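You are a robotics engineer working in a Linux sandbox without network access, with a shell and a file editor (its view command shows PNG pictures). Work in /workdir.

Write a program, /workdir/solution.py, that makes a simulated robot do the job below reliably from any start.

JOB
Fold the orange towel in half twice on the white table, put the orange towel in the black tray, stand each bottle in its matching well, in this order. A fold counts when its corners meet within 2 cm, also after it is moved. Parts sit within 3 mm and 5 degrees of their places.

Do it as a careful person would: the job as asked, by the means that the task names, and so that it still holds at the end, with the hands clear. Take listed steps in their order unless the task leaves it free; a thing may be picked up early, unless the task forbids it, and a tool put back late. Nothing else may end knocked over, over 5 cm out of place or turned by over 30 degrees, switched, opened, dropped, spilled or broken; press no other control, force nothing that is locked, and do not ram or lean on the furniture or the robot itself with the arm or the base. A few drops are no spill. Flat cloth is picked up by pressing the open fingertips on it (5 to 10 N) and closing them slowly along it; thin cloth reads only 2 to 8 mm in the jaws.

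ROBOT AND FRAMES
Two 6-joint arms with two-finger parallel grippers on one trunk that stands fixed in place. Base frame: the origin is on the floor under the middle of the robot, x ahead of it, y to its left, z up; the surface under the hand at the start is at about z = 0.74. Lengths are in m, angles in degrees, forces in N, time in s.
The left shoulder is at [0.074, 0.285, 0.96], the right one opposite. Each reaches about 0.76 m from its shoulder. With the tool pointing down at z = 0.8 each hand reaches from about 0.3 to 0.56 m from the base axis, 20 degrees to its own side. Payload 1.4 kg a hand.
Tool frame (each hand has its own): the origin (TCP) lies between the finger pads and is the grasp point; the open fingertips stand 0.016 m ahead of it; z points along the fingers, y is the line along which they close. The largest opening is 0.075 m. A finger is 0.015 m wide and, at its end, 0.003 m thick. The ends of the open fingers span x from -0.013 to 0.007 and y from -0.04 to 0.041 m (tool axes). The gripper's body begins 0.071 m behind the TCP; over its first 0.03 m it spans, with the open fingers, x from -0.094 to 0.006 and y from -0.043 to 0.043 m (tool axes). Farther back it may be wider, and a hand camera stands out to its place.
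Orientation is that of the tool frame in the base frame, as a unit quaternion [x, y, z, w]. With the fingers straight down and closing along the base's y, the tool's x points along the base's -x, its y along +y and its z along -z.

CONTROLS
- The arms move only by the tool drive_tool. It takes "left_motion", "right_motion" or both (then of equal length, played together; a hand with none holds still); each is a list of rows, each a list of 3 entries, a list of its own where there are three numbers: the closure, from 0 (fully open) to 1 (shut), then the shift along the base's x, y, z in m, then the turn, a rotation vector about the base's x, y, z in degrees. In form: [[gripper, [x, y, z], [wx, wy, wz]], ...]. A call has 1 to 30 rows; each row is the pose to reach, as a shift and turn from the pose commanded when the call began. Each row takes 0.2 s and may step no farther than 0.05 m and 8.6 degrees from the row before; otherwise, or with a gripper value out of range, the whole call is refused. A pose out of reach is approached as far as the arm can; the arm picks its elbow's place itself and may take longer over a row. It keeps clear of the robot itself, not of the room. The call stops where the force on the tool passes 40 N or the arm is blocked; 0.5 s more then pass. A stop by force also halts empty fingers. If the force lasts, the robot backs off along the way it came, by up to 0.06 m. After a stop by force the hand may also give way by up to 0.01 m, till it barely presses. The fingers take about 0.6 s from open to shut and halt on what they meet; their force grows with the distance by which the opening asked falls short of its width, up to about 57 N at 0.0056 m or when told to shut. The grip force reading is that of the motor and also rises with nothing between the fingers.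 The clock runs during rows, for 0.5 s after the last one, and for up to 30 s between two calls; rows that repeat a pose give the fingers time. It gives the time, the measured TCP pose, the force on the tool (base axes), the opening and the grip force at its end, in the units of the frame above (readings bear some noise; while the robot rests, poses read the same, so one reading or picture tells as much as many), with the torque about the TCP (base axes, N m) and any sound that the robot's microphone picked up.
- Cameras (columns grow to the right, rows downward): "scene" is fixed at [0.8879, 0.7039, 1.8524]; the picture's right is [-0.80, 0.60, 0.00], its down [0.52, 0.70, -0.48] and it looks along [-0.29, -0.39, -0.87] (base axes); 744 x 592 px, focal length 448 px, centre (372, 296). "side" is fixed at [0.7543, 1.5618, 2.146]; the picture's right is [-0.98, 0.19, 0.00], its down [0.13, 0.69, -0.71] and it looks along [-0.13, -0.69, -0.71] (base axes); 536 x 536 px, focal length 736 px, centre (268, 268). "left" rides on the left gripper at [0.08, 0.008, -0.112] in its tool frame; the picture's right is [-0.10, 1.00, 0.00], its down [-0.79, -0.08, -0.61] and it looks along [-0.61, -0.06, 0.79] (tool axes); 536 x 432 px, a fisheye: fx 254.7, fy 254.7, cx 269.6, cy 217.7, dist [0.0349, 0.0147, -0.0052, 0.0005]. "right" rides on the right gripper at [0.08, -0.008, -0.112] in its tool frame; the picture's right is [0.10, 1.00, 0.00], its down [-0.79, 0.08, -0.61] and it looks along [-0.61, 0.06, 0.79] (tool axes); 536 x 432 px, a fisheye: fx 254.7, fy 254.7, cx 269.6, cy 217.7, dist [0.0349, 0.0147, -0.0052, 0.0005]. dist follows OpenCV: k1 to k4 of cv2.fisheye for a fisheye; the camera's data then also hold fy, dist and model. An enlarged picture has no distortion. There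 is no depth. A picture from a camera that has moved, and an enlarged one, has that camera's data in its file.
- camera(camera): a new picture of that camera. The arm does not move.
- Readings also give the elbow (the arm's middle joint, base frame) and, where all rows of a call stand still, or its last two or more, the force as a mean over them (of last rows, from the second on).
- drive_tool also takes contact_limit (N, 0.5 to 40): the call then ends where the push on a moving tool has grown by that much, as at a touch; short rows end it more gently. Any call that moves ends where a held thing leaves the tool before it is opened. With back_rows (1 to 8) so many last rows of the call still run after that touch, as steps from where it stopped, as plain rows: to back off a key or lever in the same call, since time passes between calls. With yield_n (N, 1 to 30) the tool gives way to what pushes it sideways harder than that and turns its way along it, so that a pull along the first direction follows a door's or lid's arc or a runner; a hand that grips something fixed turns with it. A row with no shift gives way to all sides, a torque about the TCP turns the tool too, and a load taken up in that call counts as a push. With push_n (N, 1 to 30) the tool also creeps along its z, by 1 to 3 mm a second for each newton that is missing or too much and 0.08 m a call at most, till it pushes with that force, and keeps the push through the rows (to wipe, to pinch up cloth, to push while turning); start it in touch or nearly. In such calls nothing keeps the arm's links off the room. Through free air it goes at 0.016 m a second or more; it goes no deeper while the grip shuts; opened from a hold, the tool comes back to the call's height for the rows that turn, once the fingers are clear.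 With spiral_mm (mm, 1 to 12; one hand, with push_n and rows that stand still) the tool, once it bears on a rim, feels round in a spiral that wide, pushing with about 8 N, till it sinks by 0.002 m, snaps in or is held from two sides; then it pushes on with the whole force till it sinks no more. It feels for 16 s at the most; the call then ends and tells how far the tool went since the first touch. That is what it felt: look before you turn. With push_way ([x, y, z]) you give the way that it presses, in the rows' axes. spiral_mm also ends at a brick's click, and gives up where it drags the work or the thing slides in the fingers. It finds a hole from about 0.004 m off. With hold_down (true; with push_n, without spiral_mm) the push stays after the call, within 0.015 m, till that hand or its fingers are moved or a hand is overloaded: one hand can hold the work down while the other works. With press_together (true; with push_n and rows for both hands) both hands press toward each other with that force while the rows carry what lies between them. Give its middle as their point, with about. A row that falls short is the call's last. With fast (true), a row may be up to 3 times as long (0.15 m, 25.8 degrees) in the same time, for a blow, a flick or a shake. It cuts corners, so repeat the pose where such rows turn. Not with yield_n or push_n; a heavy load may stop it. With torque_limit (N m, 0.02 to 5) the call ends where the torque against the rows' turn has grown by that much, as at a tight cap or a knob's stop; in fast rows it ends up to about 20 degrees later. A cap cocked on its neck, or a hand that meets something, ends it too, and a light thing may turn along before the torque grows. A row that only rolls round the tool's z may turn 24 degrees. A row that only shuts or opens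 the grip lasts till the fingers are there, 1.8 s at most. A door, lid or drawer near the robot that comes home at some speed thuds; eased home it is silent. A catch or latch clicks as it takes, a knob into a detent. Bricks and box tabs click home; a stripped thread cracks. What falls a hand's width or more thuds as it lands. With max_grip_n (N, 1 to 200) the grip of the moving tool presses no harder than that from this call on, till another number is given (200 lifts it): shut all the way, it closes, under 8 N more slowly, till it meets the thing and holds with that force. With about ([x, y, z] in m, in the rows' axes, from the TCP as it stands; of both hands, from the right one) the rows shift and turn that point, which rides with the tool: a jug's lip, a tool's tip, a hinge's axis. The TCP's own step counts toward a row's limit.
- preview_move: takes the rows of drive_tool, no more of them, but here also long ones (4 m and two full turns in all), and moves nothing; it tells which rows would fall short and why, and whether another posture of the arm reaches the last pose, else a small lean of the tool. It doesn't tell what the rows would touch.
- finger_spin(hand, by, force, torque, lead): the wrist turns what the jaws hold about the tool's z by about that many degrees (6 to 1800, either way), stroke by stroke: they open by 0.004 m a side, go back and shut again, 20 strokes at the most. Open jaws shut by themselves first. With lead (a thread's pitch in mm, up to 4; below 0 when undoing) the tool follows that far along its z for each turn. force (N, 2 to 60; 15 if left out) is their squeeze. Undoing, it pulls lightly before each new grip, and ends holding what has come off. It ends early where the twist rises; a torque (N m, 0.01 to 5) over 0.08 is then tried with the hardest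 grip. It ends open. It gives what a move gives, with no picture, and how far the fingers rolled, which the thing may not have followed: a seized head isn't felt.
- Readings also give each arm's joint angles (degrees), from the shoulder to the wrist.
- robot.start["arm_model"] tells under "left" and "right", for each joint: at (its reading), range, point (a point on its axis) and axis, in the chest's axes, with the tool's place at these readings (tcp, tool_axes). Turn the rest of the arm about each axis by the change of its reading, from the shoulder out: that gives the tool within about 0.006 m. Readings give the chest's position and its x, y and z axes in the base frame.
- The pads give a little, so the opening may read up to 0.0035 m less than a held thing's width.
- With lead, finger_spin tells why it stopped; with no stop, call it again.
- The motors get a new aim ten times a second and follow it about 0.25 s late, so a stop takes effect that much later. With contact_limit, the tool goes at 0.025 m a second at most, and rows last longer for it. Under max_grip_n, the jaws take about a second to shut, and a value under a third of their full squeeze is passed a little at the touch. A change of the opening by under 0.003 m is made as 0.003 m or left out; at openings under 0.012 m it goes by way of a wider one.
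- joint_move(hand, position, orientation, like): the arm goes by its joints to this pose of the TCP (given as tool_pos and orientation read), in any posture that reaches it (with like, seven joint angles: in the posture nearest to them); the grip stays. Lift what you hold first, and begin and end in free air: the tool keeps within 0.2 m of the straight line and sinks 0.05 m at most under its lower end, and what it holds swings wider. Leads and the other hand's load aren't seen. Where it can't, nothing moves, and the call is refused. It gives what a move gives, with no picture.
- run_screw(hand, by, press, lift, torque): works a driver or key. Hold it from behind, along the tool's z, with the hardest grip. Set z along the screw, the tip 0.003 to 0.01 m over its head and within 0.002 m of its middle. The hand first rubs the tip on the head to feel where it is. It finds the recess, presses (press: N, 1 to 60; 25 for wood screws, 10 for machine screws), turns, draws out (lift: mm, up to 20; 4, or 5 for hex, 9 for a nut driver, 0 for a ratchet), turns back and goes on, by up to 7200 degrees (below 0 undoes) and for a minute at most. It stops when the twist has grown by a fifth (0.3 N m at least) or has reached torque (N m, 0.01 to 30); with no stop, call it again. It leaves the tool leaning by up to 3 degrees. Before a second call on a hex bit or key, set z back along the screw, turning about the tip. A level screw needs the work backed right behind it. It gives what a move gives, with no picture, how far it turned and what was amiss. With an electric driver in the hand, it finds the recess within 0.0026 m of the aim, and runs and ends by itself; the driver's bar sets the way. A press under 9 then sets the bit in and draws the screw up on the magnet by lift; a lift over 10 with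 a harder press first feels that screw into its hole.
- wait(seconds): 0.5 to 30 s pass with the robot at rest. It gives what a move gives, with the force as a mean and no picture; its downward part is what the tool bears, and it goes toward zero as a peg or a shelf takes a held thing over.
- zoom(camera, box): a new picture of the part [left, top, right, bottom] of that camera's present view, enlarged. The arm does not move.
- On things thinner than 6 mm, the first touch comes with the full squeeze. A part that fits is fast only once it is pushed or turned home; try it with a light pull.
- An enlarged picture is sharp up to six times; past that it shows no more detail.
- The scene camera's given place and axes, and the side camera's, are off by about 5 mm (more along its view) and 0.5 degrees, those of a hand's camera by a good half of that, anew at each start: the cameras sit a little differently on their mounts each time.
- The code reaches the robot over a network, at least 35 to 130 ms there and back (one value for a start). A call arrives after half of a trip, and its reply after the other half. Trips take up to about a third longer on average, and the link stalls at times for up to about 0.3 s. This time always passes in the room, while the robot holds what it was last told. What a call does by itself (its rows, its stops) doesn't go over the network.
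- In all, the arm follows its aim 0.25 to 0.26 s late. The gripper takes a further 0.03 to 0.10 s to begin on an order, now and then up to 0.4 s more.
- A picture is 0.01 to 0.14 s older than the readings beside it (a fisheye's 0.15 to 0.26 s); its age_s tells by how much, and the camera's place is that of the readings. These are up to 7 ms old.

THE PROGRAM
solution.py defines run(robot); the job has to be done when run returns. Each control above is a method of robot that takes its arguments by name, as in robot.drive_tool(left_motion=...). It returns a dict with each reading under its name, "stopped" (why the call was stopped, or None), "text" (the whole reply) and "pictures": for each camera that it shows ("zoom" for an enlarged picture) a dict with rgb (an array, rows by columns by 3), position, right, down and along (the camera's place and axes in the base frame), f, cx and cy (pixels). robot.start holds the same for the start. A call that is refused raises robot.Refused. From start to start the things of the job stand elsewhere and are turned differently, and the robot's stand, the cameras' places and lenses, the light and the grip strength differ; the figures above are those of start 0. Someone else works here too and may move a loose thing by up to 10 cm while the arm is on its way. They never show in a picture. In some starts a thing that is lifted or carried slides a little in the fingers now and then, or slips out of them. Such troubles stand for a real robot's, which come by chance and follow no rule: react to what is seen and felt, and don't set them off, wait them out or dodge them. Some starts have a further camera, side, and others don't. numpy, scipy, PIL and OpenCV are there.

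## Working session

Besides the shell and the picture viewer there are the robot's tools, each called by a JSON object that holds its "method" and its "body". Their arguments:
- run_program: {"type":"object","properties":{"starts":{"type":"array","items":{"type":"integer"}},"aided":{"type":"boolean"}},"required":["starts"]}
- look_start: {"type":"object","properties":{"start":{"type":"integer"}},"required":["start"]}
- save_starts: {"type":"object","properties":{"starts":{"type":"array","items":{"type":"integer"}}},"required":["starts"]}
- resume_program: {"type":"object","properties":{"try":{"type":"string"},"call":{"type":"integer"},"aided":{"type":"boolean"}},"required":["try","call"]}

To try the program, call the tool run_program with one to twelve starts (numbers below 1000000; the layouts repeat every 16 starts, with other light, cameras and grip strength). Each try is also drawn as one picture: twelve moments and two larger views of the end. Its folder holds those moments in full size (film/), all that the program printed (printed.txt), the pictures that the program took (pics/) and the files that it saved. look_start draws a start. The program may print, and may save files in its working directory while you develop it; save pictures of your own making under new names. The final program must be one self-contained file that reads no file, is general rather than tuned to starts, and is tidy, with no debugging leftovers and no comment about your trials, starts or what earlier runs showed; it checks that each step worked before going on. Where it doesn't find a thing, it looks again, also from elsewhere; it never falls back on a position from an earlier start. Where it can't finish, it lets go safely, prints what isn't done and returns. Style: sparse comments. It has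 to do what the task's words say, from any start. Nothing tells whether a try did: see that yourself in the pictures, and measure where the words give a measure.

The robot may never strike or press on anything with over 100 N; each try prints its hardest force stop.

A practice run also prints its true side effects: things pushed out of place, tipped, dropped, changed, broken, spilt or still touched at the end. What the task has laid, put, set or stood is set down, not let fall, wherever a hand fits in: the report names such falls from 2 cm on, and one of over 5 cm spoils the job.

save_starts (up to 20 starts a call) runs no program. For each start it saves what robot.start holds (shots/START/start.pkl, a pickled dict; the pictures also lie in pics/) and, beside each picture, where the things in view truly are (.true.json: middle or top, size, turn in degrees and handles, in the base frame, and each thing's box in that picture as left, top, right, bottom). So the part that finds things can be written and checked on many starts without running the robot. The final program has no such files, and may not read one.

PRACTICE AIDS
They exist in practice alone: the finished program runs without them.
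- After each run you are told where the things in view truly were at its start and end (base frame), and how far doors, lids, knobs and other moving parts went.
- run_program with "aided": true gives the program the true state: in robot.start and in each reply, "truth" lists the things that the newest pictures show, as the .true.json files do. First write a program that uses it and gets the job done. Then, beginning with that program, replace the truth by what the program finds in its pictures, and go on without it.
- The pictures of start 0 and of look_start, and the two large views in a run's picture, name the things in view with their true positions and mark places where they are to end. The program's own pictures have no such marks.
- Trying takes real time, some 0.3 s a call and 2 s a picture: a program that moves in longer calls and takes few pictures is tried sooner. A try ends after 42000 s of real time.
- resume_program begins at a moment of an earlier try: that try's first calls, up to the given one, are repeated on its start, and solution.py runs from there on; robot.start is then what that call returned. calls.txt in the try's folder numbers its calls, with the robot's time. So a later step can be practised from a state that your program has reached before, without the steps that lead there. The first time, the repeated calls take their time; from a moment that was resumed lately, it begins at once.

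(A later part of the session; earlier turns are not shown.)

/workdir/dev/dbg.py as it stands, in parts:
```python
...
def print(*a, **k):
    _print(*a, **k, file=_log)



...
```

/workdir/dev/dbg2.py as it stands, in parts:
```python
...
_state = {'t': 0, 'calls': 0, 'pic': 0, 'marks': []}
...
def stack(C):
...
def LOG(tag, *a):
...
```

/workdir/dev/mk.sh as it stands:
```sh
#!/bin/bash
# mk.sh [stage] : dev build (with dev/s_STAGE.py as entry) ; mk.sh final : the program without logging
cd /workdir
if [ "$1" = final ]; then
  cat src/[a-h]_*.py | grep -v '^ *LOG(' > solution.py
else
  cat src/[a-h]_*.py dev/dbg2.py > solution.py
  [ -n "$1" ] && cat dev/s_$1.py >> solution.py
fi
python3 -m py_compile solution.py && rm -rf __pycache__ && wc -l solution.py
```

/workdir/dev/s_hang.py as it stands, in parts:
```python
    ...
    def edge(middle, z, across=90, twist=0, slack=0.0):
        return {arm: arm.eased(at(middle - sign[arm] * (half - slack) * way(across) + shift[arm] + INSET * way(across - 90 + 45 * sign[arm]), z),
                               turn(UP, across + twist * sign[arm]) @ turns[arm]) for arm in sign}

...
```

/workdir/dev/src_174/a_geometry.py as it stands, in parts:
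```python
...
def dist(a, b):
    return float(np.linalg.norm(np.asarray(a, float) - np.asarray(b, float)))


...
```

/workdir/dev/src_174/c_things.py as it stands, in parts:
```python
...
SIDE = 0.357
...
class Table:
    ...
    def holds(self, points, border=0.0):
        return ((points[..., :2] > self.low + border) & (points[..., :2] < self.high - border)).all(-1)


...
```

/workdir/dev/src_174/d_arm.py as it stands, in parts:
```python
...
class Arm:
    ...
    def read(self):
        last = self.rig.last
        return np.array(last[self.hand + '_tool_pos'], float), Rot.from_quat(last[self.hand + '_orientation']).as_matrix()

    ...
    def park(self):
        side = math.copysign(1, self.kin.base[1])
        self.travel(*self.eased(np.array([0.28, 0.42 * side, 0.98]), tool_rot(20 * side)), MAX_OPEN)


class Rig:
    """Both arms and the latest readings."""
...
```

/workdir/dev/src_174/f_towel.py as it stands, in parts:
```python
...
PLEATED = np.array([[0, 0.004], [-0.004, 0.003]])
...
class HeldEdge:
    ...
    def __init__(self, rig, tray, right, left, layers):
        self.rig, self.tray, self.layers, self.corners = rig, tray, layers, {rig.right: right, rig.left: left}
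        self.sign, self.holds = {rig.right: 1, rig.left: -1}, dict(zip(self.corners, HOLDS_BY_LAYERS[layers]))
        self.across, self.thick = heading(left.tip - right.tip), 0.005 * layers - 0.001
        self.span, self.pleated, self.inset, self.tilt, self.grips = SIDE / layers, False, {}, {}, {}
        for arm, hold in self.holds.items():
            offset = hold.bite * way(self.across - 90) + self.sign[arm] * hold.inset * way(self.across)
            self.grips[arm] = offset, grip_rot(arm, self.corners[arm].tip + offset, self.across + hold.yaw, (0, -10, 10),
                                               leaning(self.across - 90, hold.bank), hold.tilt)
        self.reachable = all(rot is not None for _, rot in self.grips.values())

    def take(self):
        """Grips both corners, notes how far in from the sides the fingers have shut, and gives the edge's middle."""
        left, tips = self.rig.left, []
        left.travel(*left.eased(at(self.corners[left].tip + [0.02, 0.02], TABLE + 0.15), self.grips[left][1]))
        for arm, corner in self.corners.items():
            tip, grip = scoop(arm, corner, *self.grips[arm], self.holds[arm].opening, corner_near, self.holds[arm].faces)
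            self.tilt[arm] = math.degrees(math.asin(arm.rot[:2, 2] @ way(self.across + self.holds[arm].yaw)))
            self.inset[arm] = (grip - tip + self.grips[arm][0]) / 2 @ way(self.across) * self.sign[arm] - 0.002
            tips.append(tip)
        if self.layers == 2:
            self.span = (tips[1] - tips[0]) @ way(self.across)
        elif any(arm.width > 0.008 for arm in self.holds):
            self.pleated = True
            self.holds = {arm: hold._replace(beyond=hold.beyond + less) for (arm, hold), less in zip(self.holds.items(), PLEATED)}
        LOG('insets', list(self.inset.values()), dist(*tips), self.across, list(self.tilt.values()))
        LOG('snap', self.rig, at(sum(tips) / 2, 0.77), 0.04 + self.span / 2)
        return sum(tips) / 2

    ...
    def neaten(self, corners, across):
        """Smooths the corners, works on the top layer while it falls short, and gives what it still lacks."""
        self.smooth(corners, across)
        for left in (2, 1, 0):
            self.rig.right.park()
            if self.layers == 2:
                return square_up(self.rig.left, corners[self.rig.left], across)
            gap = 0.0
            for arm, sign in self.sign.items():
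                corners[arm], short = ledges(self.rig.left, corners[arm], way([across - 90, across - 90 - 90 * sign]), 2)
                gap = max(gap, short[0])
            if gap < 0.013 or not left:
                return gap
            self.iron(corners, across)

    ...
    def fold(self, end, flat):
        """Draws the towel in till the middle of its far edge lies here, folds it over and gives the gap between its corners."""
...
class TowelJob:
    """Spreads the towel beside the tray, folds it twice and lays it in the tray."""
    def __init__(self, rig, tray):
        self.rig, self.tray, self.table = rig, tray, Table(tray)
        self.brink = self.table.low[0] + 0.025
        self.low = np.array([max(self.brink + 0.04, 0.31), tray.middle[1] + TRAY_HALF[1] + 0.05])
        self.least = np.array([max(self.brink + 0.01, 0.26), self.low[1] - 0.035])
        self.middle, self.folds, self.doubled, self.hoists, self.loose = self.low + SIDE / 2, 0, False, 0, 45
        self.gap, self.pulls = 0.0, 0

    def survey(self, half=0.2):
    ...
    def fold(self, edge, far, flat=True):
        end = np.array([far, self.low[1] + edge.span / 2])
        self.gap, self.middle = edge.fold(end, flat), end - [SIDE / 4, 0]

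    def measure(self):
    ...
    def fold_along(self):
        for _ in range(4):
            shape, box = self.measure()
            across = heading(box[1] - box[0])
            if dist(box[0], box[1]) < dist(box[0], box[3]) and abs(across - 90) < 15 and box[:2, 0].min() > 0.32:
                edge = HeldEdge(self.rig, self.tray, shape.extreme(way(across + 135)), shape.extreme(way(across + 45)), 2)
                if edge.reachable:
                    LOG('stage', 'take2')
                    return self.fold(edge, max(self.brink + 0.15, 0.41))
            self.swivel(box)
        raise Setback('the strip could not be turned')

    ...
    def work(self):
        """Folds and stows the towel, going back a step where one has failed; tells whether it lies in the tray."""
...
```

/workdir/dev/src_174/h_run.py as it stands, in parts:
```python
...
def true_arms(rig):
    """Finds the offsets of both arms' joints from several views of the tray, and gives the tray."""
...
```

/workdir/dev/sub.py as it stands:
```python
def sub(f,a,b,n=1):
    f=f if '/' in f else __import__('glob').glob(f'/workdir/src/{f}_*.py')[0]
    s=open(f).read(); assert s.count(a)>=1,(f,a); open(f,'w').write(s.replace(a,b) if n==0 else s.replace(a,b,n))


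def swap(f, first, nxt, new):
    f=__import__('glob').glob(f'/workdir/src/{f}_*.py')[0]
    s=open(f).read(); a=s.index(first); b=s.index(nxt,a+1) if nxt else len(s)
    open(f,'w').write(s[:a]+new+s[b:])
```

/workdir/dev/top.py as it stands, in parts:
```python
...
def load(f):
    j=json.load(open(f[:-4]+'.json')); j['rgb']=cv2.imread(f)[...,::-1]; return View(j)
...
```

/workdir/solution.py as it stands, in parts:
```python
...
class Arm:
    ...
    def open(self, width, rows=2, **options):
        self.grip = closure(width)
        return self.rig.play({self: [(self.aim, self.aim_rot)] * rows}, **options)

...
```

View /tmp/wash.png

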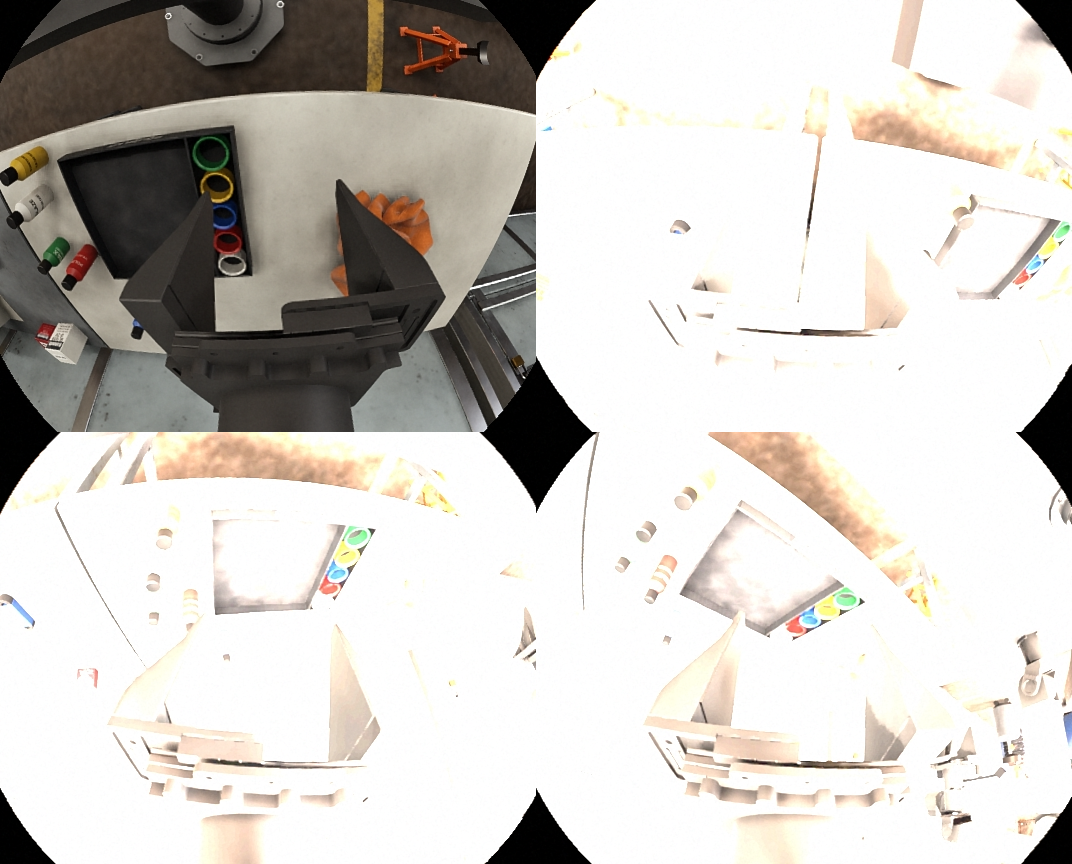

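```bash
cd /workdir && for r in 151 159 172 173 174; do d=$(ls -d runs/${r}_start* | head -1); echo $r; grep -A4 '^HOLDS_BY_LAYERS' $d/solution.py | cut -c1-150; done; python3 - <<'E'
import pickle,numpy as np
D=pickle.load(open('/tmp/D.pkl','rb'))
ks='ledge bc0 bcy0 ax ay bx by cx cy bc hl hr wl span across'.split()
print(' '*13,' '.join(f'{k:>6}' for k in ks))
for x in sorted(D,key=lambda x:x['bc0']):
    print(f"{x['name']:13}",' '.join(f'{x[k]:6.0f}' for k in ks))
E
```

```text
151
HOLDS_BY_LAYERS = {1: (Hold(0.024, 0.022, 4, 0.068, 0, -20, ONE_LAYER, 0.039, (0.0025, -0.014)),
                       Hold(0.024, 0.022, 4, 0.068, 0, -20, ONE_LAYER, 0.039, (-0.004, -0.009))),
                   2: (Hold(0.02, 0.018, 22, 0.075, 0, 28, ROLLED, 0.0, (0.003, -0.002)),
                       Hold(0.03, 0.027, 12, 0.072, -180, 28, TWO_LAYERS, 0.05, (0.0245, 0.004)))}

159
HOLDS_BY_LAYERS = {1: (Hold(0.024, 0.022, 4, 0.068, 0, -20, ONE_LAYER, 0.039, (0.0025, -0.013)),
                       Hold(0.024, 0.022, 4, 0.068, 0, -20, ONE_LAYER, 0.039, (-0.004, -0.008))),
                   2: (Hold(0.02, 0.018, 22, 0.075, 0, 28, ROLLED, 0.0, (0.003, 0.0)),
                       Hold(0.03, 0.027, 12, 0.072, -180, 28, TWO_LAYERS, 0.05, (0.0225, 0.006)))}

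172
HOLDS_BY_LAYERS = {1: (Hold(0.024, 0.022, 4, 0.068, 0, -20, ONE_LAYER, 0.039, (0.0025, -0.013)),
                       Hold(0.024, 0.022, 4, 0.068, 0, -20, ONE_LAYER, 0.039, (-0.004, -0.008))),
                   2: (Hold(0.02, 0.018, 22, 0.075, 0, 28, ROLLED, 0.0, (0.003, 0.0)),
                       Hold(0.03, 0.027, 12, 0.072, -180, 28, TWO_LAYERS, 0.05, (0.0225, 0.006)))}

173
HOLDS_BY_LAYERS = {1: (Hold(0.024, 0.022, 4, 0.068, 0, -20, ONE_LAYER, 0.039, (0.003, -0.011)),
                       Hold(0.024, 0.022, 4, 0.068, 0, -20, ONE_LAYER, 0.039, (-0.003, -0.01))),
                   2: (Hold(0.02, 0.018, 22, 0.075, 0, 28, ROLLED, 0.0, (0.003, 0.0)),
                       Hold(0.03, 0.027, 12, 0.072, -180, 28, TWO_LAYERS, 0.05, (0.0225, 0.006)))}

174
HOLDS_BY_LAYERS = {1: (Hold(0.024, 0.022, 4, 0.068, 0, -20, ONE_LAYER, 0.039, (0.003, -0.016)),
                       Hold(0.024, 0.022, 4, 0.068, 0, -20, ONE_LAYER, 0.039, (-0.002, -0.011))),
                   2: (Hold(0.02, 0.018, 22, 0.075, 0, 28, ROLLED, 0.0, (0.003, 0.0)),
                       Hold(0.03, 0.027, 12, 0.072, -180, 28, TWO_LAYERS, 0.05, (0.0225, 0.006)))}
PLEATED = np.array([[0, 0.004], [-0.004, 0.003]])
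               ledge    bc0   bcy0     ax     ay     bx     by     cx     cy     bc     hl     hr     wl   span across
173_start268       0      1      4     -3     10      8     11    -10     12     18      8      4      8    162     82
172_start254       2      5      0      2      3      7      2     -7      9     14     11      4     10    176     86
173_start270       4      6     -1      3      3     15      9      2     12     13      8      4      8    173     85
173_start266       6      6    -12      5      2     10    -12     -3     -2     13     11      3      6    179     91
151_start216     nan      7     -2      3      5     12     -5     -1      5     12     10      3      7    176     90
159_start234       5      7     -2      5      3     11     -2     -2      9     13     11      3     11    180     89
172_start246       8      7      1      1      8      5      9    -10     10     15      8      4      7    175     88
151_start210     nan      8      2      2      2      7     -4     -7      1     14     10      4     10    174     90
151_start203     nan      9      3      4      5     11     -1     -4      5     15     11      4     10    169     80
159_start225       6      9     -2      6     -4      2      1     -9      2     11     13      4     11    172     90
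173_start261       8      9    -11      3      1      8     -4     -4      1     12      6      4      6    173     88
173_start267      10     10      6      6      9      3      7     -8      1     11     12      4      7    158     90
151_start207     nan     10      2      3     -7     -1      0     -9      2      8      6      4      6    172     87
172_start255       6     10     -2      3     -5      6     -3     -5      6     11      6      3      6    178     85
159_start232      11     10      4      9     -0     14     -2     -0     -7     14      6      4      5    155     92
159_start238      10     10    -11      3      5     20     -5     -1     12     21      6      3      6    176     88
159_start239       9     11      2      7     -5      8     -4     -0     -6      8      6      4      6    164     86
173_start265       8     12      6      4     12      4      9     -5      3      8     12      5     12    157     88
172_start243       9     12     -2      7      1      8      1     -6      1     14      7      3      6    172     88
159_start224      10     12      3      9     -4     14     -2     -0     -3     14      6      4      6    161     92
159_start230       9     12      4      8      1      7     -4     -2     -9      9      6      4      6    164     90
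173_start263      12     13    -10      9     -5     10     -7      1      1      8      6      4      6    172     90
159_start231      12     13     -0      6     -7      3     -3     -5     -4      7      6      4      6    176     90
172_start245      12     13      1     10      1     10     -2      4     -6      6      6      4      6    166     90
172_start253      10     14      2     10     -1      7      1      1     -4      6      6      4      6    165     84
172_start259       9     14      4      4     -1      6      0      3     -2      3      6      4      6    165     90
173_start271      10     14     -0      1     -6     11      2     -4      5     16      8      5      7    171     89
172_start251      10     14      5      5     -4     17     -5     -2    -15     20     11      4      5    152     91
172_start242      10     14     15      8      2     15      7     -1     -5     16     11      4      6    157     91
151_start195     nan     15      0      7     -1      4     -1    -19     -4     23      9      4      6    175     91
159_start227      13     15     -4      2      1     -3      1    -35     -0     32     12      4     13    175     88
151_start198     nan     15      1      0      3      1     -2    -37     -9     38      5      4      4    169     91
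151_start193     nan     16     10     12     -4     23      1     10    -12     13      6      4      6    158     90
172_start248      12     16      9     13     -1     10      6      3     -2      7      6      4      6    152     95
173_start262      14     16      2      9      3      4      7     -4      3      8      8      4      6    168     86
151_start197     nan     16      1      9      1     12     -5      5    -11      7      6      4      6    167     90
159_start236      14     16     -2      8      0     12     -2      3      6      9      6      4      6    165     88
173_start260      11     16      5      7     -5     11     -4     -3    -10     13      6      4      6    165     89
159_start233      12     16      2     11      1      7     -0      5    -11      2      6      4      6    163     94
151_start196     nan     17      3      7      0     10     -3      2     -7      8      6      4      6    166     88
151_start208     nan     18      7     13     -4     18     -8     11    -17      7      6      4      6    161     93
172_start240      14     19     11     16     -1     20      1      8    -10     12      6      4      6    154     92
159_start226      16     22     22      8      8     24     15     32     -8     -8      8     13      7    174     89
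173_start264      20     27     23     19      0     18      9     19    -18     -1      6      4      6    168     92
```

```bash
cd /workdir && cat > dev/f15.py <<'E'
import pickle,numpy as np,itertools
np.set_printoptions(precision=2,suppress=True,linewidth=200)
D=[x for x in pickle.load(open('/tmp/D.pkl','rb')) if x['bc']<22.5 and x['hr']<8]
M={k:np.array([x[k] for x in D],float) for k in D[0] if k!='name'}
M['l']=np.where(np.isnan(M['ledge']),M['bc0']*0.8,M['ledge'])
M['mx']=(M['bx']+M['cx'])/2; M['my']=(M['by']+M['cy'])/2; M['wide']=1.0*(M['hl']>7.5)
print(len(D))
for t in 'mx my bx cx by cy ax ay'.split():
    y=M[t]; out=[]
    for n in (1,2,3):
        for ks in itertools.combinations('l span across wide wid2 len2 elen insL tiltL head shutx shuty endx endy'.split(),n):
            X=np.c_[np.ones(len(y)),*[M[k]-M[k].mean() for k in ks]]
            H=X@np.linalg.pinv(X); r=(y-H@y)/(1-np.diag(H))
            out.append((r.std(),n,ks,np.linalg.pinv(X)@y))
    print(t,round(y.std(),1))
    for n in (1,2,3):
        for o in sorted([o for o in out if o[1]==n],key=lambda o:o[0])[:2]: print('    ',round(o[0],1),o[2],o[3])
print({k:round(M[k].mean(),1) for k in 'l span across wid2 len2 elen insL'.split()})
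E
python3 dev/f15.py
```

```text
40
mx 5.2
     4.4 ('l',) [4.54 0.86]
     5.0 ('across',) [4.54 0.72]
     4.1 ('l', 'tiltL') [ 4.54  1.06 -3.05]
     4.3 ('l', 'endy') [4.54 0.93 0.02]
     4.0 ('l', 'span', 'tiltL') [ 4.54  0.96 -0.16 -3.49]
     4.1 ('l', 'insL', 'tiltL') [ 4.54  1.    1.1  -4.08]
my 5.4
     4.7 ('l',) [-0.75 -0.83]
     4.8 ('wide',) [-0.75  6.  ]
     4.3 ('across', 'wide') [-0.75 -0.78  4.65]
     4.5 ('l', 'across') [-0.75 -0.56 -0.64]
     4.4 ('l', 'across', 'wide') [-0.75 -0.26 -0.65  3.75]
     4.4 ('wide', 'insL', 'shuty') [-0.75  4.35 -8.62 -4.12]
bx 5.3
     5.2 ('l',) [9.99 0.52]
     5.3 ('span',) [ 9.99 -0.22]
     4.9 ('l', 'tiltL') [ 9.99  0.74 -3.37]
     5.1 ('l', 'endy') [9.99 0.61 0.02]
     4.8 ('l', 'span', 'tiltL') [ 9.99  0.61 -0.22 -3.96]
     4.9 ('l', 'insL', 'tiltL') [ 9.99  0.68  1.04 -4.35]
cx 6.0
     4.4 ('l',) [-0.91  1.21]
     5.4 ('wide',) [-0.91 -6.4 ]
     4.2 ('l', 'tiltL') [-0.91  1.39 -2.72]
     4.4 ('l', 'shutx') [-0.91  1.11  0.29]
     4.2 ('l', 'tiltL', 'shutx') [-0.91  1.25 -3.17  0.45]
     4.2 ('l', 'tiltL', 'shuty') [-0.91  1.36 -3.69 -0.53]
by 5.3
     4.9 ('wid2',) [-0.14  0.89]
     5.2 ('wide',) [-0.14  3.77]
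     4.8 ('wide', 'wid2') [-0.14  3.54  0.86]
     4.9 ('wid2', 'elen') [-0.14  0.85 -0.18]
     4.8 ('wide', 'wid2', 'elen') [-0.14  2.98  0.83 -0.13]
     4.8 ('across', 'wid2', 'elen') [-0.14 -0.51  0.89 -0.2 ]
cy 8.0
     5.9 ('l',) [-1.35 -1.53]
     6.8 ('across',) [-1.35 -1.61]
     5.6 ('l', 'span') [-1.35 -1.27  0.33]
     5.7 ('l', 'across') [-1.35 -1.17 -0.84]
     5.3 ('l', 'span', 'elen') [-1.35 -1.11  0.5  -0.31]
     5.4 ('l', 'span', 'across') [-1.35 -1.03  0.28 -0.67]
ax 4.3
     2.6 ('l',) [6.72 0.96]
     3.7 ('across',) [6.72 0.84]
     2.5 ('l', 'wid2') [6.72 0.92 0.31]
     2.5 ('l', 'across') [6.72 0.84 0.28]
     2.4 ('l', 'across', 'wid2') [6.72 0.79 0.29 0.32]
     2.5 ('l', 'wid2', 'tiltL') [ 6.72  0.96  0.31 -0.68]
ay 4.6
     4.1 ('wide',) [0.28 4.91]
     4.3 ('elen',) [ 0.28 -0.28]
     3.9 ('wide', 'elen') [ 0.28  3.99 -0.21]
     4.0 ('wide', 'endx') [0.28 4.35 0.04]
     3.9 ('across', 'wide', 'elen') [ 0.28 -0.31  3.35 -0.23]
     3.9 ('wide', 'elen', 'endx') [ 0.28  3.77 -0.17  0.03]
{'l': np.float64(9.6), 'span': np.float64(167.0), 'across': np.float64(88.9), 'wid2': np.float64(182.1), 'len2': np.float64(368.5), 'elen': np.float64(170.4), 'insL': np.float64(29.2)}
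```

```bash
cd /workdir && cat > dev/f16.py <<'E'
src=open('/workdir/dev/f10.py').read().split("print(len(T)")[0]
exec(src)
import pickle
from scipy.optimize import minimize
sp=lambda M:np.linalg.norm(M[...,:,None,:]-M[...,None,:,:],axis=-1).max((-1,-2))
soft=lambda s:1/(1+np.exp((20-s)/0.8))
E=E[sp(E)<18]; E=E.mean(0)+0.7*(E-E.mean(0))
D=[x for x in pickle.load(open('/tmp/D.pkl','rb')) if x['bc']<22.5 and x['hr']<8]
l=np.array([x['ledge'] if x['ledge']==x['ledge'] else .8*x['bc0'] for x in D])
Y=np.array([[0,0]+[x[k] for k in 'ax ay bx by cx cy'.split()] for x in D])
X=np.c_[np.ones(len(l)),l-10]; B=np.linalg.pinv(X)@Y; R=Y-X@B
print(B)
from scipy.stats import norm
def rate(p,mean):
    ls=mean+3.7*norm.ppf((np.arange(9)+.5)/9)-10
    M=(B[0]+ls[:,None,None]*B[1]+R[None]).reshape(9,-1,4,2)
    d=np.stack([p[0]+p[1]*ls,p[2]+p[3]*ls],-1)[:,None,None,:]*np.array([0,0,1,1])[:,None]
    M=(M+d).reshape(-1,4,2); s0=sp(M); s1=sp(M[:,None]+E[None])
    return soft(np.maximum(s0[:,None],s1)).mean(),soft(s0).mean(),soft(s1).mean()
for mean in (8,10,12,13,14,16):
    b=minimize(lambda p:rate(p,mean)[0],np.zeros(4),method='Nelder-Mead',options=dict(initial_simplex=np.vstack([np.zeros(4),np.diag([1,.3,1,.3])]),xatol=.05,fatol=1e-4))
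    print(mean,100*np.array(rate(np.zeros(4),mean)),np.round(b.x,2).tolist(),100*np.array(rate(b.x,mean)))
E
python3 dev/f16.py 151 159 172 173
```

```text
[[ 0.   0.   7.1  0.1 10.2 -0.2 -0.4 -2. ]
 [ 0.   0.   1.  -0.4  0.5 -0.1  1.2 -1.5]]
8 [38.1 17.8 36. ] [0.8, -0.44, -0.31, 0.61] [35.7 18.  33.1]
10 [31.3 14.9 28.2] [0.87, -0.36, -0.14, 0.76] [28.9 14.7 25.6]
12 [30.1 18.  25. ] [0.79, -0.27, -0.29, 0.82] [26.1 15.4 21.7]
13 [31.7 21.2 25.3] [0.71, -0.25, -0.38, 0.84] [26.4 17.1 21.2]
14 [34.6 25.5 26.9] [0.68, -0.25, -0.41, 0.83] [27.8 19.6 21.6]
16 [44.  37.2 33.7] [0.75, -0.28, -0.3, 0.82] [34.2 27.5 25.6]
```

```bash
cd /workdir && cat dev/f5.py; python3 dev/f5.py 173; sed -n '/stage stow/,$p' runs/173_start260/log.txt | cut -c1-170
```

```text
# f5.py RUNS: layer shifts in the stow
import sys,glob,re,ast,numpy as np
X=[]
for r in sys.argv[1:]:
  for d in sorted(glob.glob(f'/workdir/runs/{r}_start*')):
    L=open(d+'/log.txt').read()
    if 'stage bottles' not in L: continue
    S=L.split('stage stow')[-1].split('stage bottles')[0]
    R=[np.array(ast.literal_eval(x),float) for x in re.findall(r'raw (.*)',S)][-5:]
    o=np.argsort(R[0][:,2]); D=np.array([M[o][1:,:2]-M[o][0,:2] for M in R])
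    sh=re.findall(r'shut right \[(.*?)\] \((.*?)\)',S)[-1]; t=re.findall(r'touch right floor (\S+) miss \[(.*?)\] \S+ \((.*?)\)',S)
    f=lambda s:' '.join(f'{float(v):3.0f}' for v in s.split())
    X.append(np.diff(D[...,1],axis=0))
    print(d[14:].replace('_start',':'),'y0',f(' '.join(map(str,D[0,:,1]))),'|',' |'.join(f(' '.join(map(str,v))) for v in X[-1]),'| z',f(' '.join(map(str,R[0][o][2:,2]-R[0][o][0,2]))),'| n',len(t),'fl',t[-1][0][3:5],'m',f(t[-1][1]),'sh',f(sh[0]),'bank',re.findall(r'bank (\S+)',S)[-1],'xy',f(' '.join(map(str,R[0][o][0,:2]))))
print(np.mean(X,0).round(1).tolist(),np.std(X,0).round(1).tolist())
nan nan
[434 p93] stage stow
[440 p95] shape 0.2724 0.0000 (((492 186) (505 193) (501 191) (494 196)) 0.2700)
[440 p95] oblong (0.1877 0.1970) 0.9389 97.9310
   raw [[492, 186, 763], [505, 193, 754], [501, 191, 748], [494, 196, 743]]
[441 p96] snap ALL 15 (494 196 743) ((7 -5 5) (11 -3 11) (-2 -10 20))
[441 p96] loose 51.5496 84.3305
[443 p96] press [-0.3 -0.1 10.5] (-2.6000 2.2000 6.0000)
[451 p98] shape 0.2697 0.0000 (((380 203) (375 217) (377 213) (372 206)) 0.2700)
[451 p98] oblong (0.1901 0.1936) 0.9342 95.9484
   raw [[380, 203, 762], [375, 217, 754], [377, 213, 748], [372, 206, 743]]
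[452 p99] snap ALL 15 (372 206 743) ((5 7 5) (3 11 11) (8 -3 19))
[452 p99] loose 140.4205 -4.5405
[460 p101] hover right [ 0.4 -3.5]
[464 p102] touch right floor 0.7476 miss [-1.0552  0.5802] False (-1.2000 -1.3000 6.0000)
[465 p102] shut right [8.7 7.2 9.1] (-0.5000 -2.2000 6.5000)
[466 p102] held right 0.0082
   raw [[379, 195, 761], [373, 212, 754], [375, 209, 748], [371, 202, 743]]
[467 p103] snap ALL 18 (371 202 743) ((4 7 5) (2 10 11) (8 -7 18))
[468 p103] bank -14 68
   raw [[388, 30, 761], [386, 45, 754], [389, 43, 748], [383, 36, 743]]
[469 p104] snap ALL 15 (383 36 743) ((6 7 5) (3 9 11) (5 -6 18))
   raw [[384, -133, 765], [381, -116, 758], [383, -118, 753], [379, -119, 747]]
[471 p105] snap ALL 17 (379 -119 747) ((4 1 6) (2 3 11) (5 -14 18))
[472 p105] stage settle
   raw [[381, -122, 765], [380, -105, 758], [381, -107, 753], [377, -108, 747]]
[478 p108] snap ALL 17 (377 -108 747) ((4 1 6) (3 3 11) (4 -14 18))
[478 p108] stowed [-110.6  -85.4] [100.3 114.7] 0.2897 0.9211
   raw [[381, -122, 765], [380, -105, 758], [381, -107, 753], [377, -108, 747]]
[481 p109] gap [17.5  0. ] (ALL 17 (377 -108 747) ((4 1 6) (3 3 11) (4 -14 18)))
[482 p109] end 702.7000
numpy/_core/fromnumeric.py:3860: RuntimeWarning: Mean of empty slice.
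  return _methods._mean(a, axis=axis, dtype=dtype,
numpy/_core/_methods.py:144: RuntimeWarning: invalid value encountered in scalar divide
  ret = ret.dtype.type(ret / rcount)
numpy/_core/_methods.py:222: RuntimeWarning: Degrees of freedom <= 0 for slice
  ret = _var(a, axis=axis, dtype=dtype, out=out, ddof=ddof,
numpy/_core/_methods.py:180: RuntimeWarning: invalid value encountered in divide
  arrmean = um.true_divide(arrmean, div, out=arrmean,
numpy/_core/_methods.py:214: RuntimeWarning: invalid value encountered in scalar divide
  ret = ret.dtype.type(ret / rcount)
```

```bash
cd /workdir && python3 dev/f12.py 151 159 172 173 | (head -16; echo ...; tail -4)
```

```text
La       mean    3.0 sd   7.2 [ 1.   -0.59  0.11 -0.47]
Ll       mean  -12.6 sd   4.6 [-0.59  1.    0.22  0.73]
Ra       mean   -0.5 sd   4.0 [0.11 0.22 1.   0.17]
Rl       mean   -6.6 sd   4.1 [-0.47  0.73  0.17  1.  ]
hR       mean    5.5 sd   2.4 [ 0.36 -0.26  0.   -0.33]
hL       mean    6.4 sd   3.1 [ 0.54 -0.39  0.05 -0.44]
wR       mean    4.7 sd   0.8 [ 0.59 -0.53  0.11 -0.44]
wL       mean    5.4 sd   2.2 [ 0.3  -0.26 -0.06 -0.38]
Lx       mean   -0.1 sd   8.5 [-0.34 -0.14 -0.39 -0.18]
Rx       mean    4.8 sd   9.6 [-0.14 -0.06 -0.44 -0.04]
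Ly       mean   -2.3 sd   7.7 [-0.13  0.24 -0.36  0.34]
Ry       mean    2.0 sd   7.2 [-0.06  0.19 -0.26  0.22]
head     mean    0.8 sd   1.6 [ 0.15  0.06 -0.09  0.11]
across0  mean    0.7 sd   5.8 [-0.09 -0.12 -0.24 -0.03]
len0     mean   -7.5 sd   5.8 [-0.48  0.07 -0.5   0.25]
tilt     mean   18.5 sd   9.9 [ 0.03  0.16 -0.09  0.35]
...
```

```bash
cd /workdir && cat > dev/f17.py <<'E'
# stow drift by phase
import sys,glob,re,ast,numpy as np
np.set_printoptions(precision=1,suppress=True,linewidth=200)
num=lambda s:[float(x) for x in re.findall(r'-?\d+\.?\d*',s)]
X=[];F=[]
for r in sys.argv[1:]:
  for d in sorted(glob.glob(f'/workdir/runs/{r}_start*')):
    try: L=open(d+'/log.txt').read()
    except OSError: continue
    if 'stage settle' not in L: continue
    S,P=L.split('stage stow')[-1].split('stage settle')[:2]
    R=[np.array(ast.literal_eval(x),float) for x in re.findall(r'raw (.*)',S)[-4:]+re.findall(r'raw (.*)',P)[:1]]
    if len(R)<5: continue
    o=np.argsort(R[0][:,2]); D=np.array([M[o][1:,:2]-M[o][0,:2] for M in R])
    sh=re.findall(r'shut right \[(.*?)\] \((.*?)\)',S)[-1]; t=re.findall(r'touch right floor (\S+) miss \[(.*?)\] \S+ \((.*?)\)',S)
    f=lambda v:' '.join(f'{float(x):3.0f}' for x in v)
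    X.append(np.diff(D[...,1],axis=0)); w=1000*float(re.findall(r'held right (\S+)',S)[-1]); bk=num(re.findall(r'bank (.*)',S)[-1]); ob=num(re.findall(r'oblong (.*)',S)[-1])
    F.append([*X[-1].sum(0),len(t),*num(t[-1][1]),num(t[-1][2])[2],*num(sh[0]),w,*bk,*R[0][o][0,:2],R[0][o][3,2]-R[0][o][0,2],1000*ob[0],1000*ob[1],*D[0,:,1],*D[0,:,0],R[1][o][0,1]-R[0][o][0,1]])
    print(d[14:].replace('_start',':'),'y0',f(D[0,:,1]),'|',' |'.join(f(v) for v in X[-1]),'| z',f(R[0][o][2:,2]-R[0][o][0,2]),'| n',len(t),'sh',f(num(sh[0])),'w',round(w),'bank',f(bk),'xy',f(R[0][o][0,:2]))
print(np.median(X,0).tolist(),np.std(X,0).round(1).tolist())
F=np.array(F); F=F[np.abs(F[:,2]+7)<13]
for k,c,m,s in zip('a b c n mx my fz sx sy sz w bank h x y zc o1 o2 ya yb yc xa xb xc moved'.split(),np.corrcoef(F.T),F.mean(0),F.std(0)): print(f'{k:6}{m:7.1f}{s:6.1f}',np.round(c[:3],2).tolist())
E
python3 dev/f17.py 151 159 172 173
```

```text
151:193 y0  12  23  10 |   0  -1  -4 | -3  -4   0 | -1   0  -6 |  0   0   0 | z   6  20 | n 1 sh   7   8   9 w 12 bank -14  69 xy 322 241
151:195 y0   5   1 -22 |   1  -2  -2 | -1  -3   6 | -4  -1  -5 |  0   0   1 | z  12  15 | n 1 sh   9  13  11 w 10 bank -13  71 xy 336 262
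151:196 y0   7   9   0 |   0   0   0 |  1   2   4 |  0   0   1 |  0   1   0 | z  11  22 | n 1 sh   7  10   9 w 9 bank -14  72 xy 371 202
151:197 y0  10  11   1 |   0   0  -3 | -2   0   4 | -5  -3  -8 |  0  -1   0 | z  11  21 | n 1 sh   6  11   8 w 8 bank -18  68 xy 250 208
151:199 y0  43  20  43 |   6   2   4 |-15 -12  -9 |  5   8   7 | -1   1   1 | z  14  15 | n 1 sh   9  11  10 w 10 bank -12  70 xy 277 275
151:203 y0   5  11  -4 |  -1   0  -3 |  1  -2   2 | -5  -3  -3 |  0   0   0 | z  11  19 | n 1 sh   7  10  14 w 9 bank  -5  80 xy 378 301
151:207 y0   3  -3 -13 |   0  -2  -5 | -1  -5  -4 | -3  -1  -1 |  1   1   1 | z  11  21 | n 2 sh   6  12  12 w 9 bank -12  60 xy 299 322
151:208 y0  13  18  12 |  -1   0  -2 | -1   0  -3 |  0  -2  -5 |  0   0   0 | z  12  21 | n 2 sh   6   9   8 w 12 bank -17  68 xy 272 249
151:216 y0   2   8  -6 |   0   1  -3 |  1  -3   4 | -4  -5  -6 |  0   0   1 | z  10  21 | n 1 sh   8  14  13 w 9 bank  -4  79 xy 327 358
159:224 y0   9  12  -2 |   0   0  -2 | -1   1   3 | -3  -4  -8 | -1   0   0 | z  12  21 | n 1 sh   1  10   8 w 9 bank -16  71 xy 275 250
159:225 y0   5   1 -12 |   0  -1  -3 | -1   1   2 | -5  -2  -3 |  1   0   0 | z  14  19 | n 1 sh   5  10  11 w 9 bank -14  70 xy 323 267
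159:226 y0 -27 -17  -2 |  -1   0  -4 |  2   2  -3 | -1   0   1 | -1  -1  -1 | z   4  12 | n 1 sh   7  15   9 w 13 bank  -9  70 xy 248 370
159:227 y0   1  -4 -36 |   1  -1   0 | -1  -2  11 | -3   1  -4 |  1   0   1 | z  16  24 | n 1 sh  12  13   9 w 11 bank -13  70 xy 336 261
159:230 y0   9   7  -4 |  -1   0  -1 |  0   2   2 |  0   1   0 |  0   0   1 | z  11  22 | n 1 sh   7   8  10 w 8 bank -15  69 xy 322 260
159:231 y0   7   2  -7 |   0   1  -2 | -4  -2   1 | -4  -4  -2 |  0  -1   0 | z  10  17 | n 1 sh   2   8  10 w 9 bank -13  64 xy 292 304
159:232 y0   7  12  -3 |   0   0  -1 |  0  -2   3 | -1   2   1 | -1  -1   0 | z  14  19 | n 1 sh  12  17  15 w 8 bank  -4  74 xy 330 357
159:233 y0  11   7   5 |   0  -1  -4 | -5  -3   3 | -1  -1 -10 | -1   0   0 | z  12  24 | n 1 sh  10  11  11 w 9 bank -15  74 xy 367 196
159:234 y0   4   9  -5 |   0   0  -3 |  1  -1   5 | -4  -2   3 | -1  -1  -3 | z  11  22 | n 1 sh   6  11  13 w 9 bank  -9  69 xy 258 362
159:236 y0   8  10   1 |   0   0  -3 | -1   1   5 | -1   1  -1 |  0   0   1 | z  11  17 | n 1 sh  16  14  15 w 8 bank  -5  76 xy 398 302
159:238 y0   4  18   0 |   0  -1  -2 | -2  -5   3 | -2   0  -7 | -1  -1   0 | z  11  20 | n 1 sh  11  12  12 w 9 bank  -5  73 xy 388 298
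159:239 y0   7   7  -3 |   0   0  -4 | -3  -2   0 | -4  -3  -4 |  0   0   0 | z  10  21 | n 1 sh   4  13  11 w 9 bank -12  62 xy 294 316
172:240 y0  14  20   5 |   0  -2  -4 | -3  -2   2 | -3  -6  -9 |  0   1   1 | z  10  23 | n 1 sh   7   6   9 w 12 bank -17  75 xy 285 243
172:242 y0   8  -2  13 |   0  -5   0 | -1   4   1 | -5 -17  -9 | -1   0   0 | z  13  19 | n 1 sh   6  14  10 w 12 bank -10  74 xy 266 365
172:243 y0   6   8   3 |   1   0  -7 | -1   0   2 | -2  -3  -5 | -1   0   0 | z  12  21 | n 1 sh  12  10  10 w 9 bank -13  71 xy 335 247
172:245 y0  10  10   1 |   1   0   0 | -1   2   4 |  1   0  -3 |  0   1   0 | z  11  23 | n 1 sh   5  10   6 w 10 bank -19  68 xy 251 214
172:246 y0   0   4  -5 |   1   0  -5 |  0   1   5 |  0  -1   0 |  0   1  -2 | z  13  20 | n 1 sh   7   7  10 w 9 bank -15  69 xy 333 256
172:248 y0  12   8  -1 |  -1  -1  -3 |  0   2   1 | -6  -4  -8 |  0   0   0 | z   9  21 | n 1 sh  12  13  14 w 8 bank  -4  77 xy 331 361
172:251 y0   5  16   6 |   1   1  -6 | -3  -2   2 | -2   2  -3 |  0  -1   0 | z  11  21 | n 1 sh  10  12  13 w 10 bank  -7  71 xy 372 296
172:253 y0   9   6  -2 |   1   1  -3 | -4  -2   2 | -5  -4  -3 |  1   1   1 | z  14  24 | n 1 sh   9  12  10 w 9 bank -12  65 xy 388 213
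172:254 y0  24   1  11 |   1   0  -7 | -6   1  -1 | -2  -2  -3 |  1   0   1 | z   5  15 | n 2 sh  10   9  13 w 11 bank  -6  72 xy 391 293
172:255 y0   4  -9   7 |   0  -4  -1 |  0   6   1 | -3   2  -3 |  0  -3   0 | z   7   9 | n 1 sh   5  13  14 w 9 bank -13  68 xy 309 309
172:259 y0   4   4   1 |   0   1  -3 | -3  -2   0 | -4  -5  -5 |  0   0   0 | z  12  19 | n 1 sh  13  12  10 w 10 bank -12  70 xy 336 255
173:260 y0   7  11  -3 |   0  -1  -4 |  0  -1   1 | -6  -6  -8 |  0   0   0 | z  11  19 | n 1 sh   9   7   9 w 8 bank -14  68 xy 372 206
173:261 y0   3   7  -7 |   0  -1  -5 |  0   1   4 | -3  -2  -1 |  0   0  -1 | z  11  21 | n 2 sh   4  11  10 w 8 bank -18  68 xy 245 209
173:262 y0   7   2 -10 |   0  -2  -3 | -3  -5   0 | -4  -2  -5 |  0   0   0 | z  12  17 | n 1 sh   6  12  10 w 9 bank -15  71 xy 328 264
173:263 y0   7   7  -4 |   0   0  -2 | -2   1   3 | -3  -2  -1 |  0   0  -1 | z   9  16 | n 1 sh   7  11  14 w 9 bank -13  68 xy 303 310
173:264 y0 -20  -3  -8 |   0   0  -5 |  2   0   1 |  4   3  -4 | -1  -1  -1 | z   8  19 | n 1 sh  10  13   9 w 11 bank  -5  76 xy 341 372
173:265 y0   3   3  -9 |   0   0   0 |  2   2   1 | -2   0   0 |  0   1   0 | z  12  21 | n 2 sh   5   8   8 w 8 bank -15  76 xy 373 206
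173:266 y0   4   5  -6 |   0   0  -4 | -1  -6  -4 | -3  -2  -2 |  1   1   0 | z  10  18 | n 1 sh   7  15   9 w 9 bank  -9  65 xy 245 364
173:267 y0   3   1 -11 |  -1   0   0 |  2   2   0 | -4  -2  -4 |  0   0   1 | z  11  23 | n 1 sh   7   6  11 w 8 bank  -6  70 xy 386 311
173:268 y0  -5   6 -14 |   1   1   0 |  1  -4   3 |  1   3  -2 |  1   1   1 | z  10  17 | n 2 sh   8  10  14 w 9 bank  -4  77 xy 397 302
173:270 y0   3  14   0 |   0   0  -3 |  0  -7  -2 | -3  -1  -1 |  0   0   0 | z  10  20 | n 1 sh  10   8  14 w 9 bank  -5  62 xy 388 301
173:271 y0   1  10  -7 |   0   0  -3 | -1  -4   6 | -1  -2  -6 | -1   0  -1 | z  14  17 | n 2 sh   4  13  13 w 9 bank -12  67 xy 297 308
[[0.0, 0.0, -3.0], [-1.0, -1.0, 2.0], [-3.0, -2.0, -3.0], [0.0, 0.0, 0.0]] [[1.1, 1.3, 2.1], [2.8, 3.2, 3.3], [2.4, 3.6, 3.5], [0.6, 0.8, 0.8]]
a        -3.6   3.0 [1.0, 0.64, 0.42]
b        -3.2   4.3 [0.64, 1.0, 0.52]
c        -4.6   4.6 [0.42, 0.52, 1.0]
n         1.2   0.4 [0.26, 0.13, -0.01]
mx       -0.4   1.2 [0.16, -0.0, -0.02]
my       -0.5   1.1 [-0.09, 0.04, 0.17]
fz        5.3   1.2 [0.02, 0.06, -0.05]
sx        7.5   2.9 [0.03, 0.08, -0.03]
sy       10.9   2.5 [0.02, -0.1, 0.04]
sz       10.9   2.2 [-0.09, -0.04, 0.17]
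w         9.3   1.2 [0.01, -0.24, -0.41]
bank    -11.2   4.5 [0.15, -0.02, 0.05]
h        70.4   4.4 [0.2, 0.13, 0.13]
x       323.8  47.8 [0.11, 0.17, 0.1]
y       283.5  52.7 [0.1, -0.16, -0.04]
zc       19.3   3.1 [-0.04, -0.08, -0.09]
o1      187.2   3.1 [-0.24, -0.29, -0.05]
o2      191.3   3.4 [0.02, -0.19, -0.13]
ya        6.0   9.8 [-0.48, -0.13, 0.08]
yb        7.0   7.6 [-0.16, -0.11, 0.02]
yc       -1.2  10.0 [-0.23, -0.03, -0.09]
xa       -0.0   5.3 [-0.28, -0.13, -0.04]
xb       -0.1  13.0 [-0.12, 0.15, 0.24]
xc        0.1  15.4 [-0.07, 0.18, 0.18]
moved    -2.6   3.3 [0.36, 0.4, 0.03]
```

```bash
cd /workdir && python3 dev/f12.py 151 159 172 173 | tail -50
```

```text
tilt     mean   18.5 sd   9.9 [ 0.03  0.16 -0.09  0.35]
                La    Ll    Ra    Rl    hR    hL    wR    wL    Lx    Rx    Ly    Ry  head across0  len0  tilt
173_start268     3    -1     8     5     5     5     5     5    -9     0     0     3     1    -2   -18    20
173_start266   -12    -6     1    -6     5     4     5     4     6     9    -5    -2     1     6    -3    24
159_start238   -10   -11     1    -6     5     4     4     4    22     0   -11    -5    -4     8    -7    28
172_start254     0    -5     1    -3     4     4     4     4    -4     4     6     4     1    -1    -9    20
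173_start261   -10   -10    -2    -8     5     4     5     4    14    17   -11    -9     0     7    -2     3
151_start216    -2    -7     1    -4     4     6     4     6     7    16     5     9     2    -7   -12    24
173_start270     0    -6     1    -3     5     5     5     5    -2    -5    -5    -3    -0    -5   -10    28
151_start210     2    -8     0     0     8     6     5     6   -10    -9     2     2     0     8    -6    32
159_start234    -2    -7     2    -5     4     4     4     4    -2    -0    12    11     0     5    -7    24
172_start246     1    -7     6    -2     5     5     4     5    -4   -10   -12    -6    -1    -9   -14    11
173_start263   -10   -14    -4    -7     4     4     4     4    -0    -5    -9    -5    -1     7    -3    20
159_start225    -2    -9    -3    -6    11     4     4     4     5    12    -2     6     1   -13    -2    24
172_start255    -1   -10    -6    -5     4     6     4     6     4    17    15    22     2    -3     3    28
151_start207     2   -10   -10    -3     4     5     4     5    -1    14     8    10     2     5    -8    23
159_start227    -3   -15    -1    -3     4     4     4     4     0    18    15    13     3     2    -2    12
159_start231     1   -13    -8    -3     4     4     4     4    -2    12     2     5     2     6     2    24
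151_start203     4    -9     3    -5     5     5     5     4    -4    11    -2     6     3    -4    -7    32
173_start267     6    -9     9    -3     5    12     5     6   -19     3   -12    -0     4    -3    -7    28
159_start239     3   -11    -6    -5     5     6     5     5    -4     4     1     2     1     3    -8    23
172_start259     3   -15     1    -1     5    10     5     4     5     4     5    11    -0     3    -8    28
172_start243     0   -13    -1    -7     4     5     4     5     2     2     2     6    -0    -0    -8    15
159_start236    -2   -16    -1    -7     5     4     4     4     2    22    -0     7     3     7    -4    24
173_start271     2   -14    -8    -5     4     5     4     5     2    10     4     5     1     4     1    24
159_start230     3   -12    -1    -7     5     4     5     4     5    15    -4     4     2     3    -6     7
173_start265     7   -12     9    -3     5     5     5     4   -33   -23   -11    -7     2     3    -8    -0
151_start195     0   -15    -2    -8     4     4     4     4    -0     0    -1     3     0    -0    -5    16
159_start232     4   -10    -2    -9     5     6     5     6     3    13     2     9     2     1   -16    15
172_start245     1   -13    -2   -10    11     4     5     4    -7     9    -6    -1     3     6    -0    -1
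151_start198     2   -15     2    -8     4     4     4     4    -1    12    -1     7     2     4    -8     8
151_start197     2   -16    -1    -9     5     4     4     4     8    13    -4    -1     1     4    -4     3
172_start253     4   -14    -2    -9     4     4     4     4    -5    -2     1     5     1    13    -5     7
151_start196     4   -18     1    -6     5     4     5     4     1    10    -2    -2     2    -8     1    24
172_start251     8   -14    -5    -6     5     5     5     4     2    15     0     6     2     1    -5    36
159_start224     5   -13    -1   -11    14    12     6    11    -2    10     0     9     2    -6   -15     3
173_start260     7   -16    -7    -6     5    13     4    12     9     2    -8   -11    -1    -5     4    15
159_start233     3   -17     1   -10     6    12     6    11     9    -4   -14    -6    -2   -10   -17    11
173_start262     4   -17     3    -9     4     4     4     4    16   -12   -25   -19    -5    -8   -15    12
172_start242    13   -15     0    -9     5    11     5     5    -2   -12    -5    -1    -2    -0    -8    32
172_start248    10   -16     1   -11     6    12     5    11    -4    -2    -1     6     0    -2   -15    28
151_start193    12   -15    -2   -12     4    12     4     4    -6    -1    -8    -3     1     3   -10     4
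151_start208    10   -18    -2   -11     5    12     5    10    -1     7    -7    -1     1     9    -9    15
172_start240    12   -17     0   -17     4    12     4    11    -4    -7   -13    -4    -0    -6   -14     4
159_start226    24   -20     2   -11    11     5     6     5     2    12    -4     3     2     7   -19    28
173_start264    24   -27     0   -17    12    11     9     5    -4    10    -3    -1     2     2   -17    24
La [-0.18  7.18 -0.58 -0.24  0.12  0.04 -0.49  0.04] [-0.17  3.64 -0.2  -2.43  1.34  0.29 -3.52  0.56] 7.157323014037631 4.920143466642815
Ll [-10.69  -4.06  -1.23  -0.11  -0.04  -0.17   0.02   0.07] [-12.69  -2.59  -0.54  -1.4   -0.51  -1.54   0.22   1.14] 4.607754871808795 3.9115735563093974
Ra [ 0.25 -0.07 -3.19 -0.12 -0.09 -0.14 -0.29 -0.03] [ 0.4  -0.06 -1.88 -2.01 -1.78 -1.73 -3.5  -0.7 ] 4.047752156526034 2.923224457675165
Rl [-4.69 -3.15 -1.83 -0.11 -0.05 -0.12  0.14  0.14] [-7.19 -2.6  -1.04 -1.9  -0.98 -1.37  1.68  2.8 ] 4.057629788944801 3.0252841025501134
```

```bash
cd /workdir && python3 - <<'E'
exec(open('dev/sub.py').read())
sub('f','''        self.span, self.pleated, self.inset, self.tilt, self.grips = SIDE / layers, False, {}, {}, {}
''','''        self.span, self.pleated, self.aside, self.inset, self.tilt, self.grips = SIDE / layers, False, ASIDE, {}, {}, {}
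''')
sub('f','''PLEATED = np.array([[0, 0.004], [-0.004, 0.003]])
''','''PLEATED, ASIDE = np.array([[0, 0.004], [-0.004, 0.003]]), 0.011
''')
sub('f','''    def take(self):
''','''    def allow(self, shifts):
        """Shifts the places where the right and the left corner are to land, ahead and to the left."""
        self.holds = {arm: hold._replace(beyond=hold.beyond + by) for (arm, hold), by in zip(self.holds.items(), np.broadcast_to(shifts, (2, 2)))}

    def take(self):
''')
sub('f','''        elif any(arm.width > 0.008 for arm in self.holds):
            self.pleated = True
            self.holds = {arm: hold._replace(beyond=hold.beyond + less) for (arm, hold), less in zip(self.holds.items(), PLEATED)}
''','''        else:
            self.pleated, wrinkled = any(arm.width > 0.008 for arm in self.holds), np.clip(0.98 * SIDE - dist(*tips), -0.012, 0.012)
            self.allow(PLEATED * self.pleated - [0.35 * wrinkled, 0.0001 * (self.tilt[self.rig.right] - 20)])
''')
sub('f','''                gap = max(gap, short[0])
''','''                gap, self.aside = max(gap, short[0]), short[1]
''')
sub('f','''        self.gap, self.pulls = 0.0, 0
''','''        self.gap, self.aside, self.pulls = 0.0, ASIDE, 0
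''')
sub('f','''        self.gap, self.middle = edge.fold(end, flat), end - [SIDE / 4, 0]
''','''        self.gap = edge.fold(end, flat)
        self.aside, self.middle = edge.aside, end - [SIDE / 4, 0]
''')
sub('f','''                    LOG('stage', 'take2')
''','''                    LOG('stage', 'take2')
                    edge.allow(np.clip(self.aside - ASIDE, -0.007, 0.01) * np.array([-0.25, 0.8]))
''')
E
cat > dev/s_tw3.py <<'E'


def stage(robot):
    rig = Rig(robot)
    _state['most'] = 640
    TowelJob(rig, true_arms(rig)).work()
    rig.right.park()
E
bash dev/mk.sh tw3
```

```text
2237 solution.py
```

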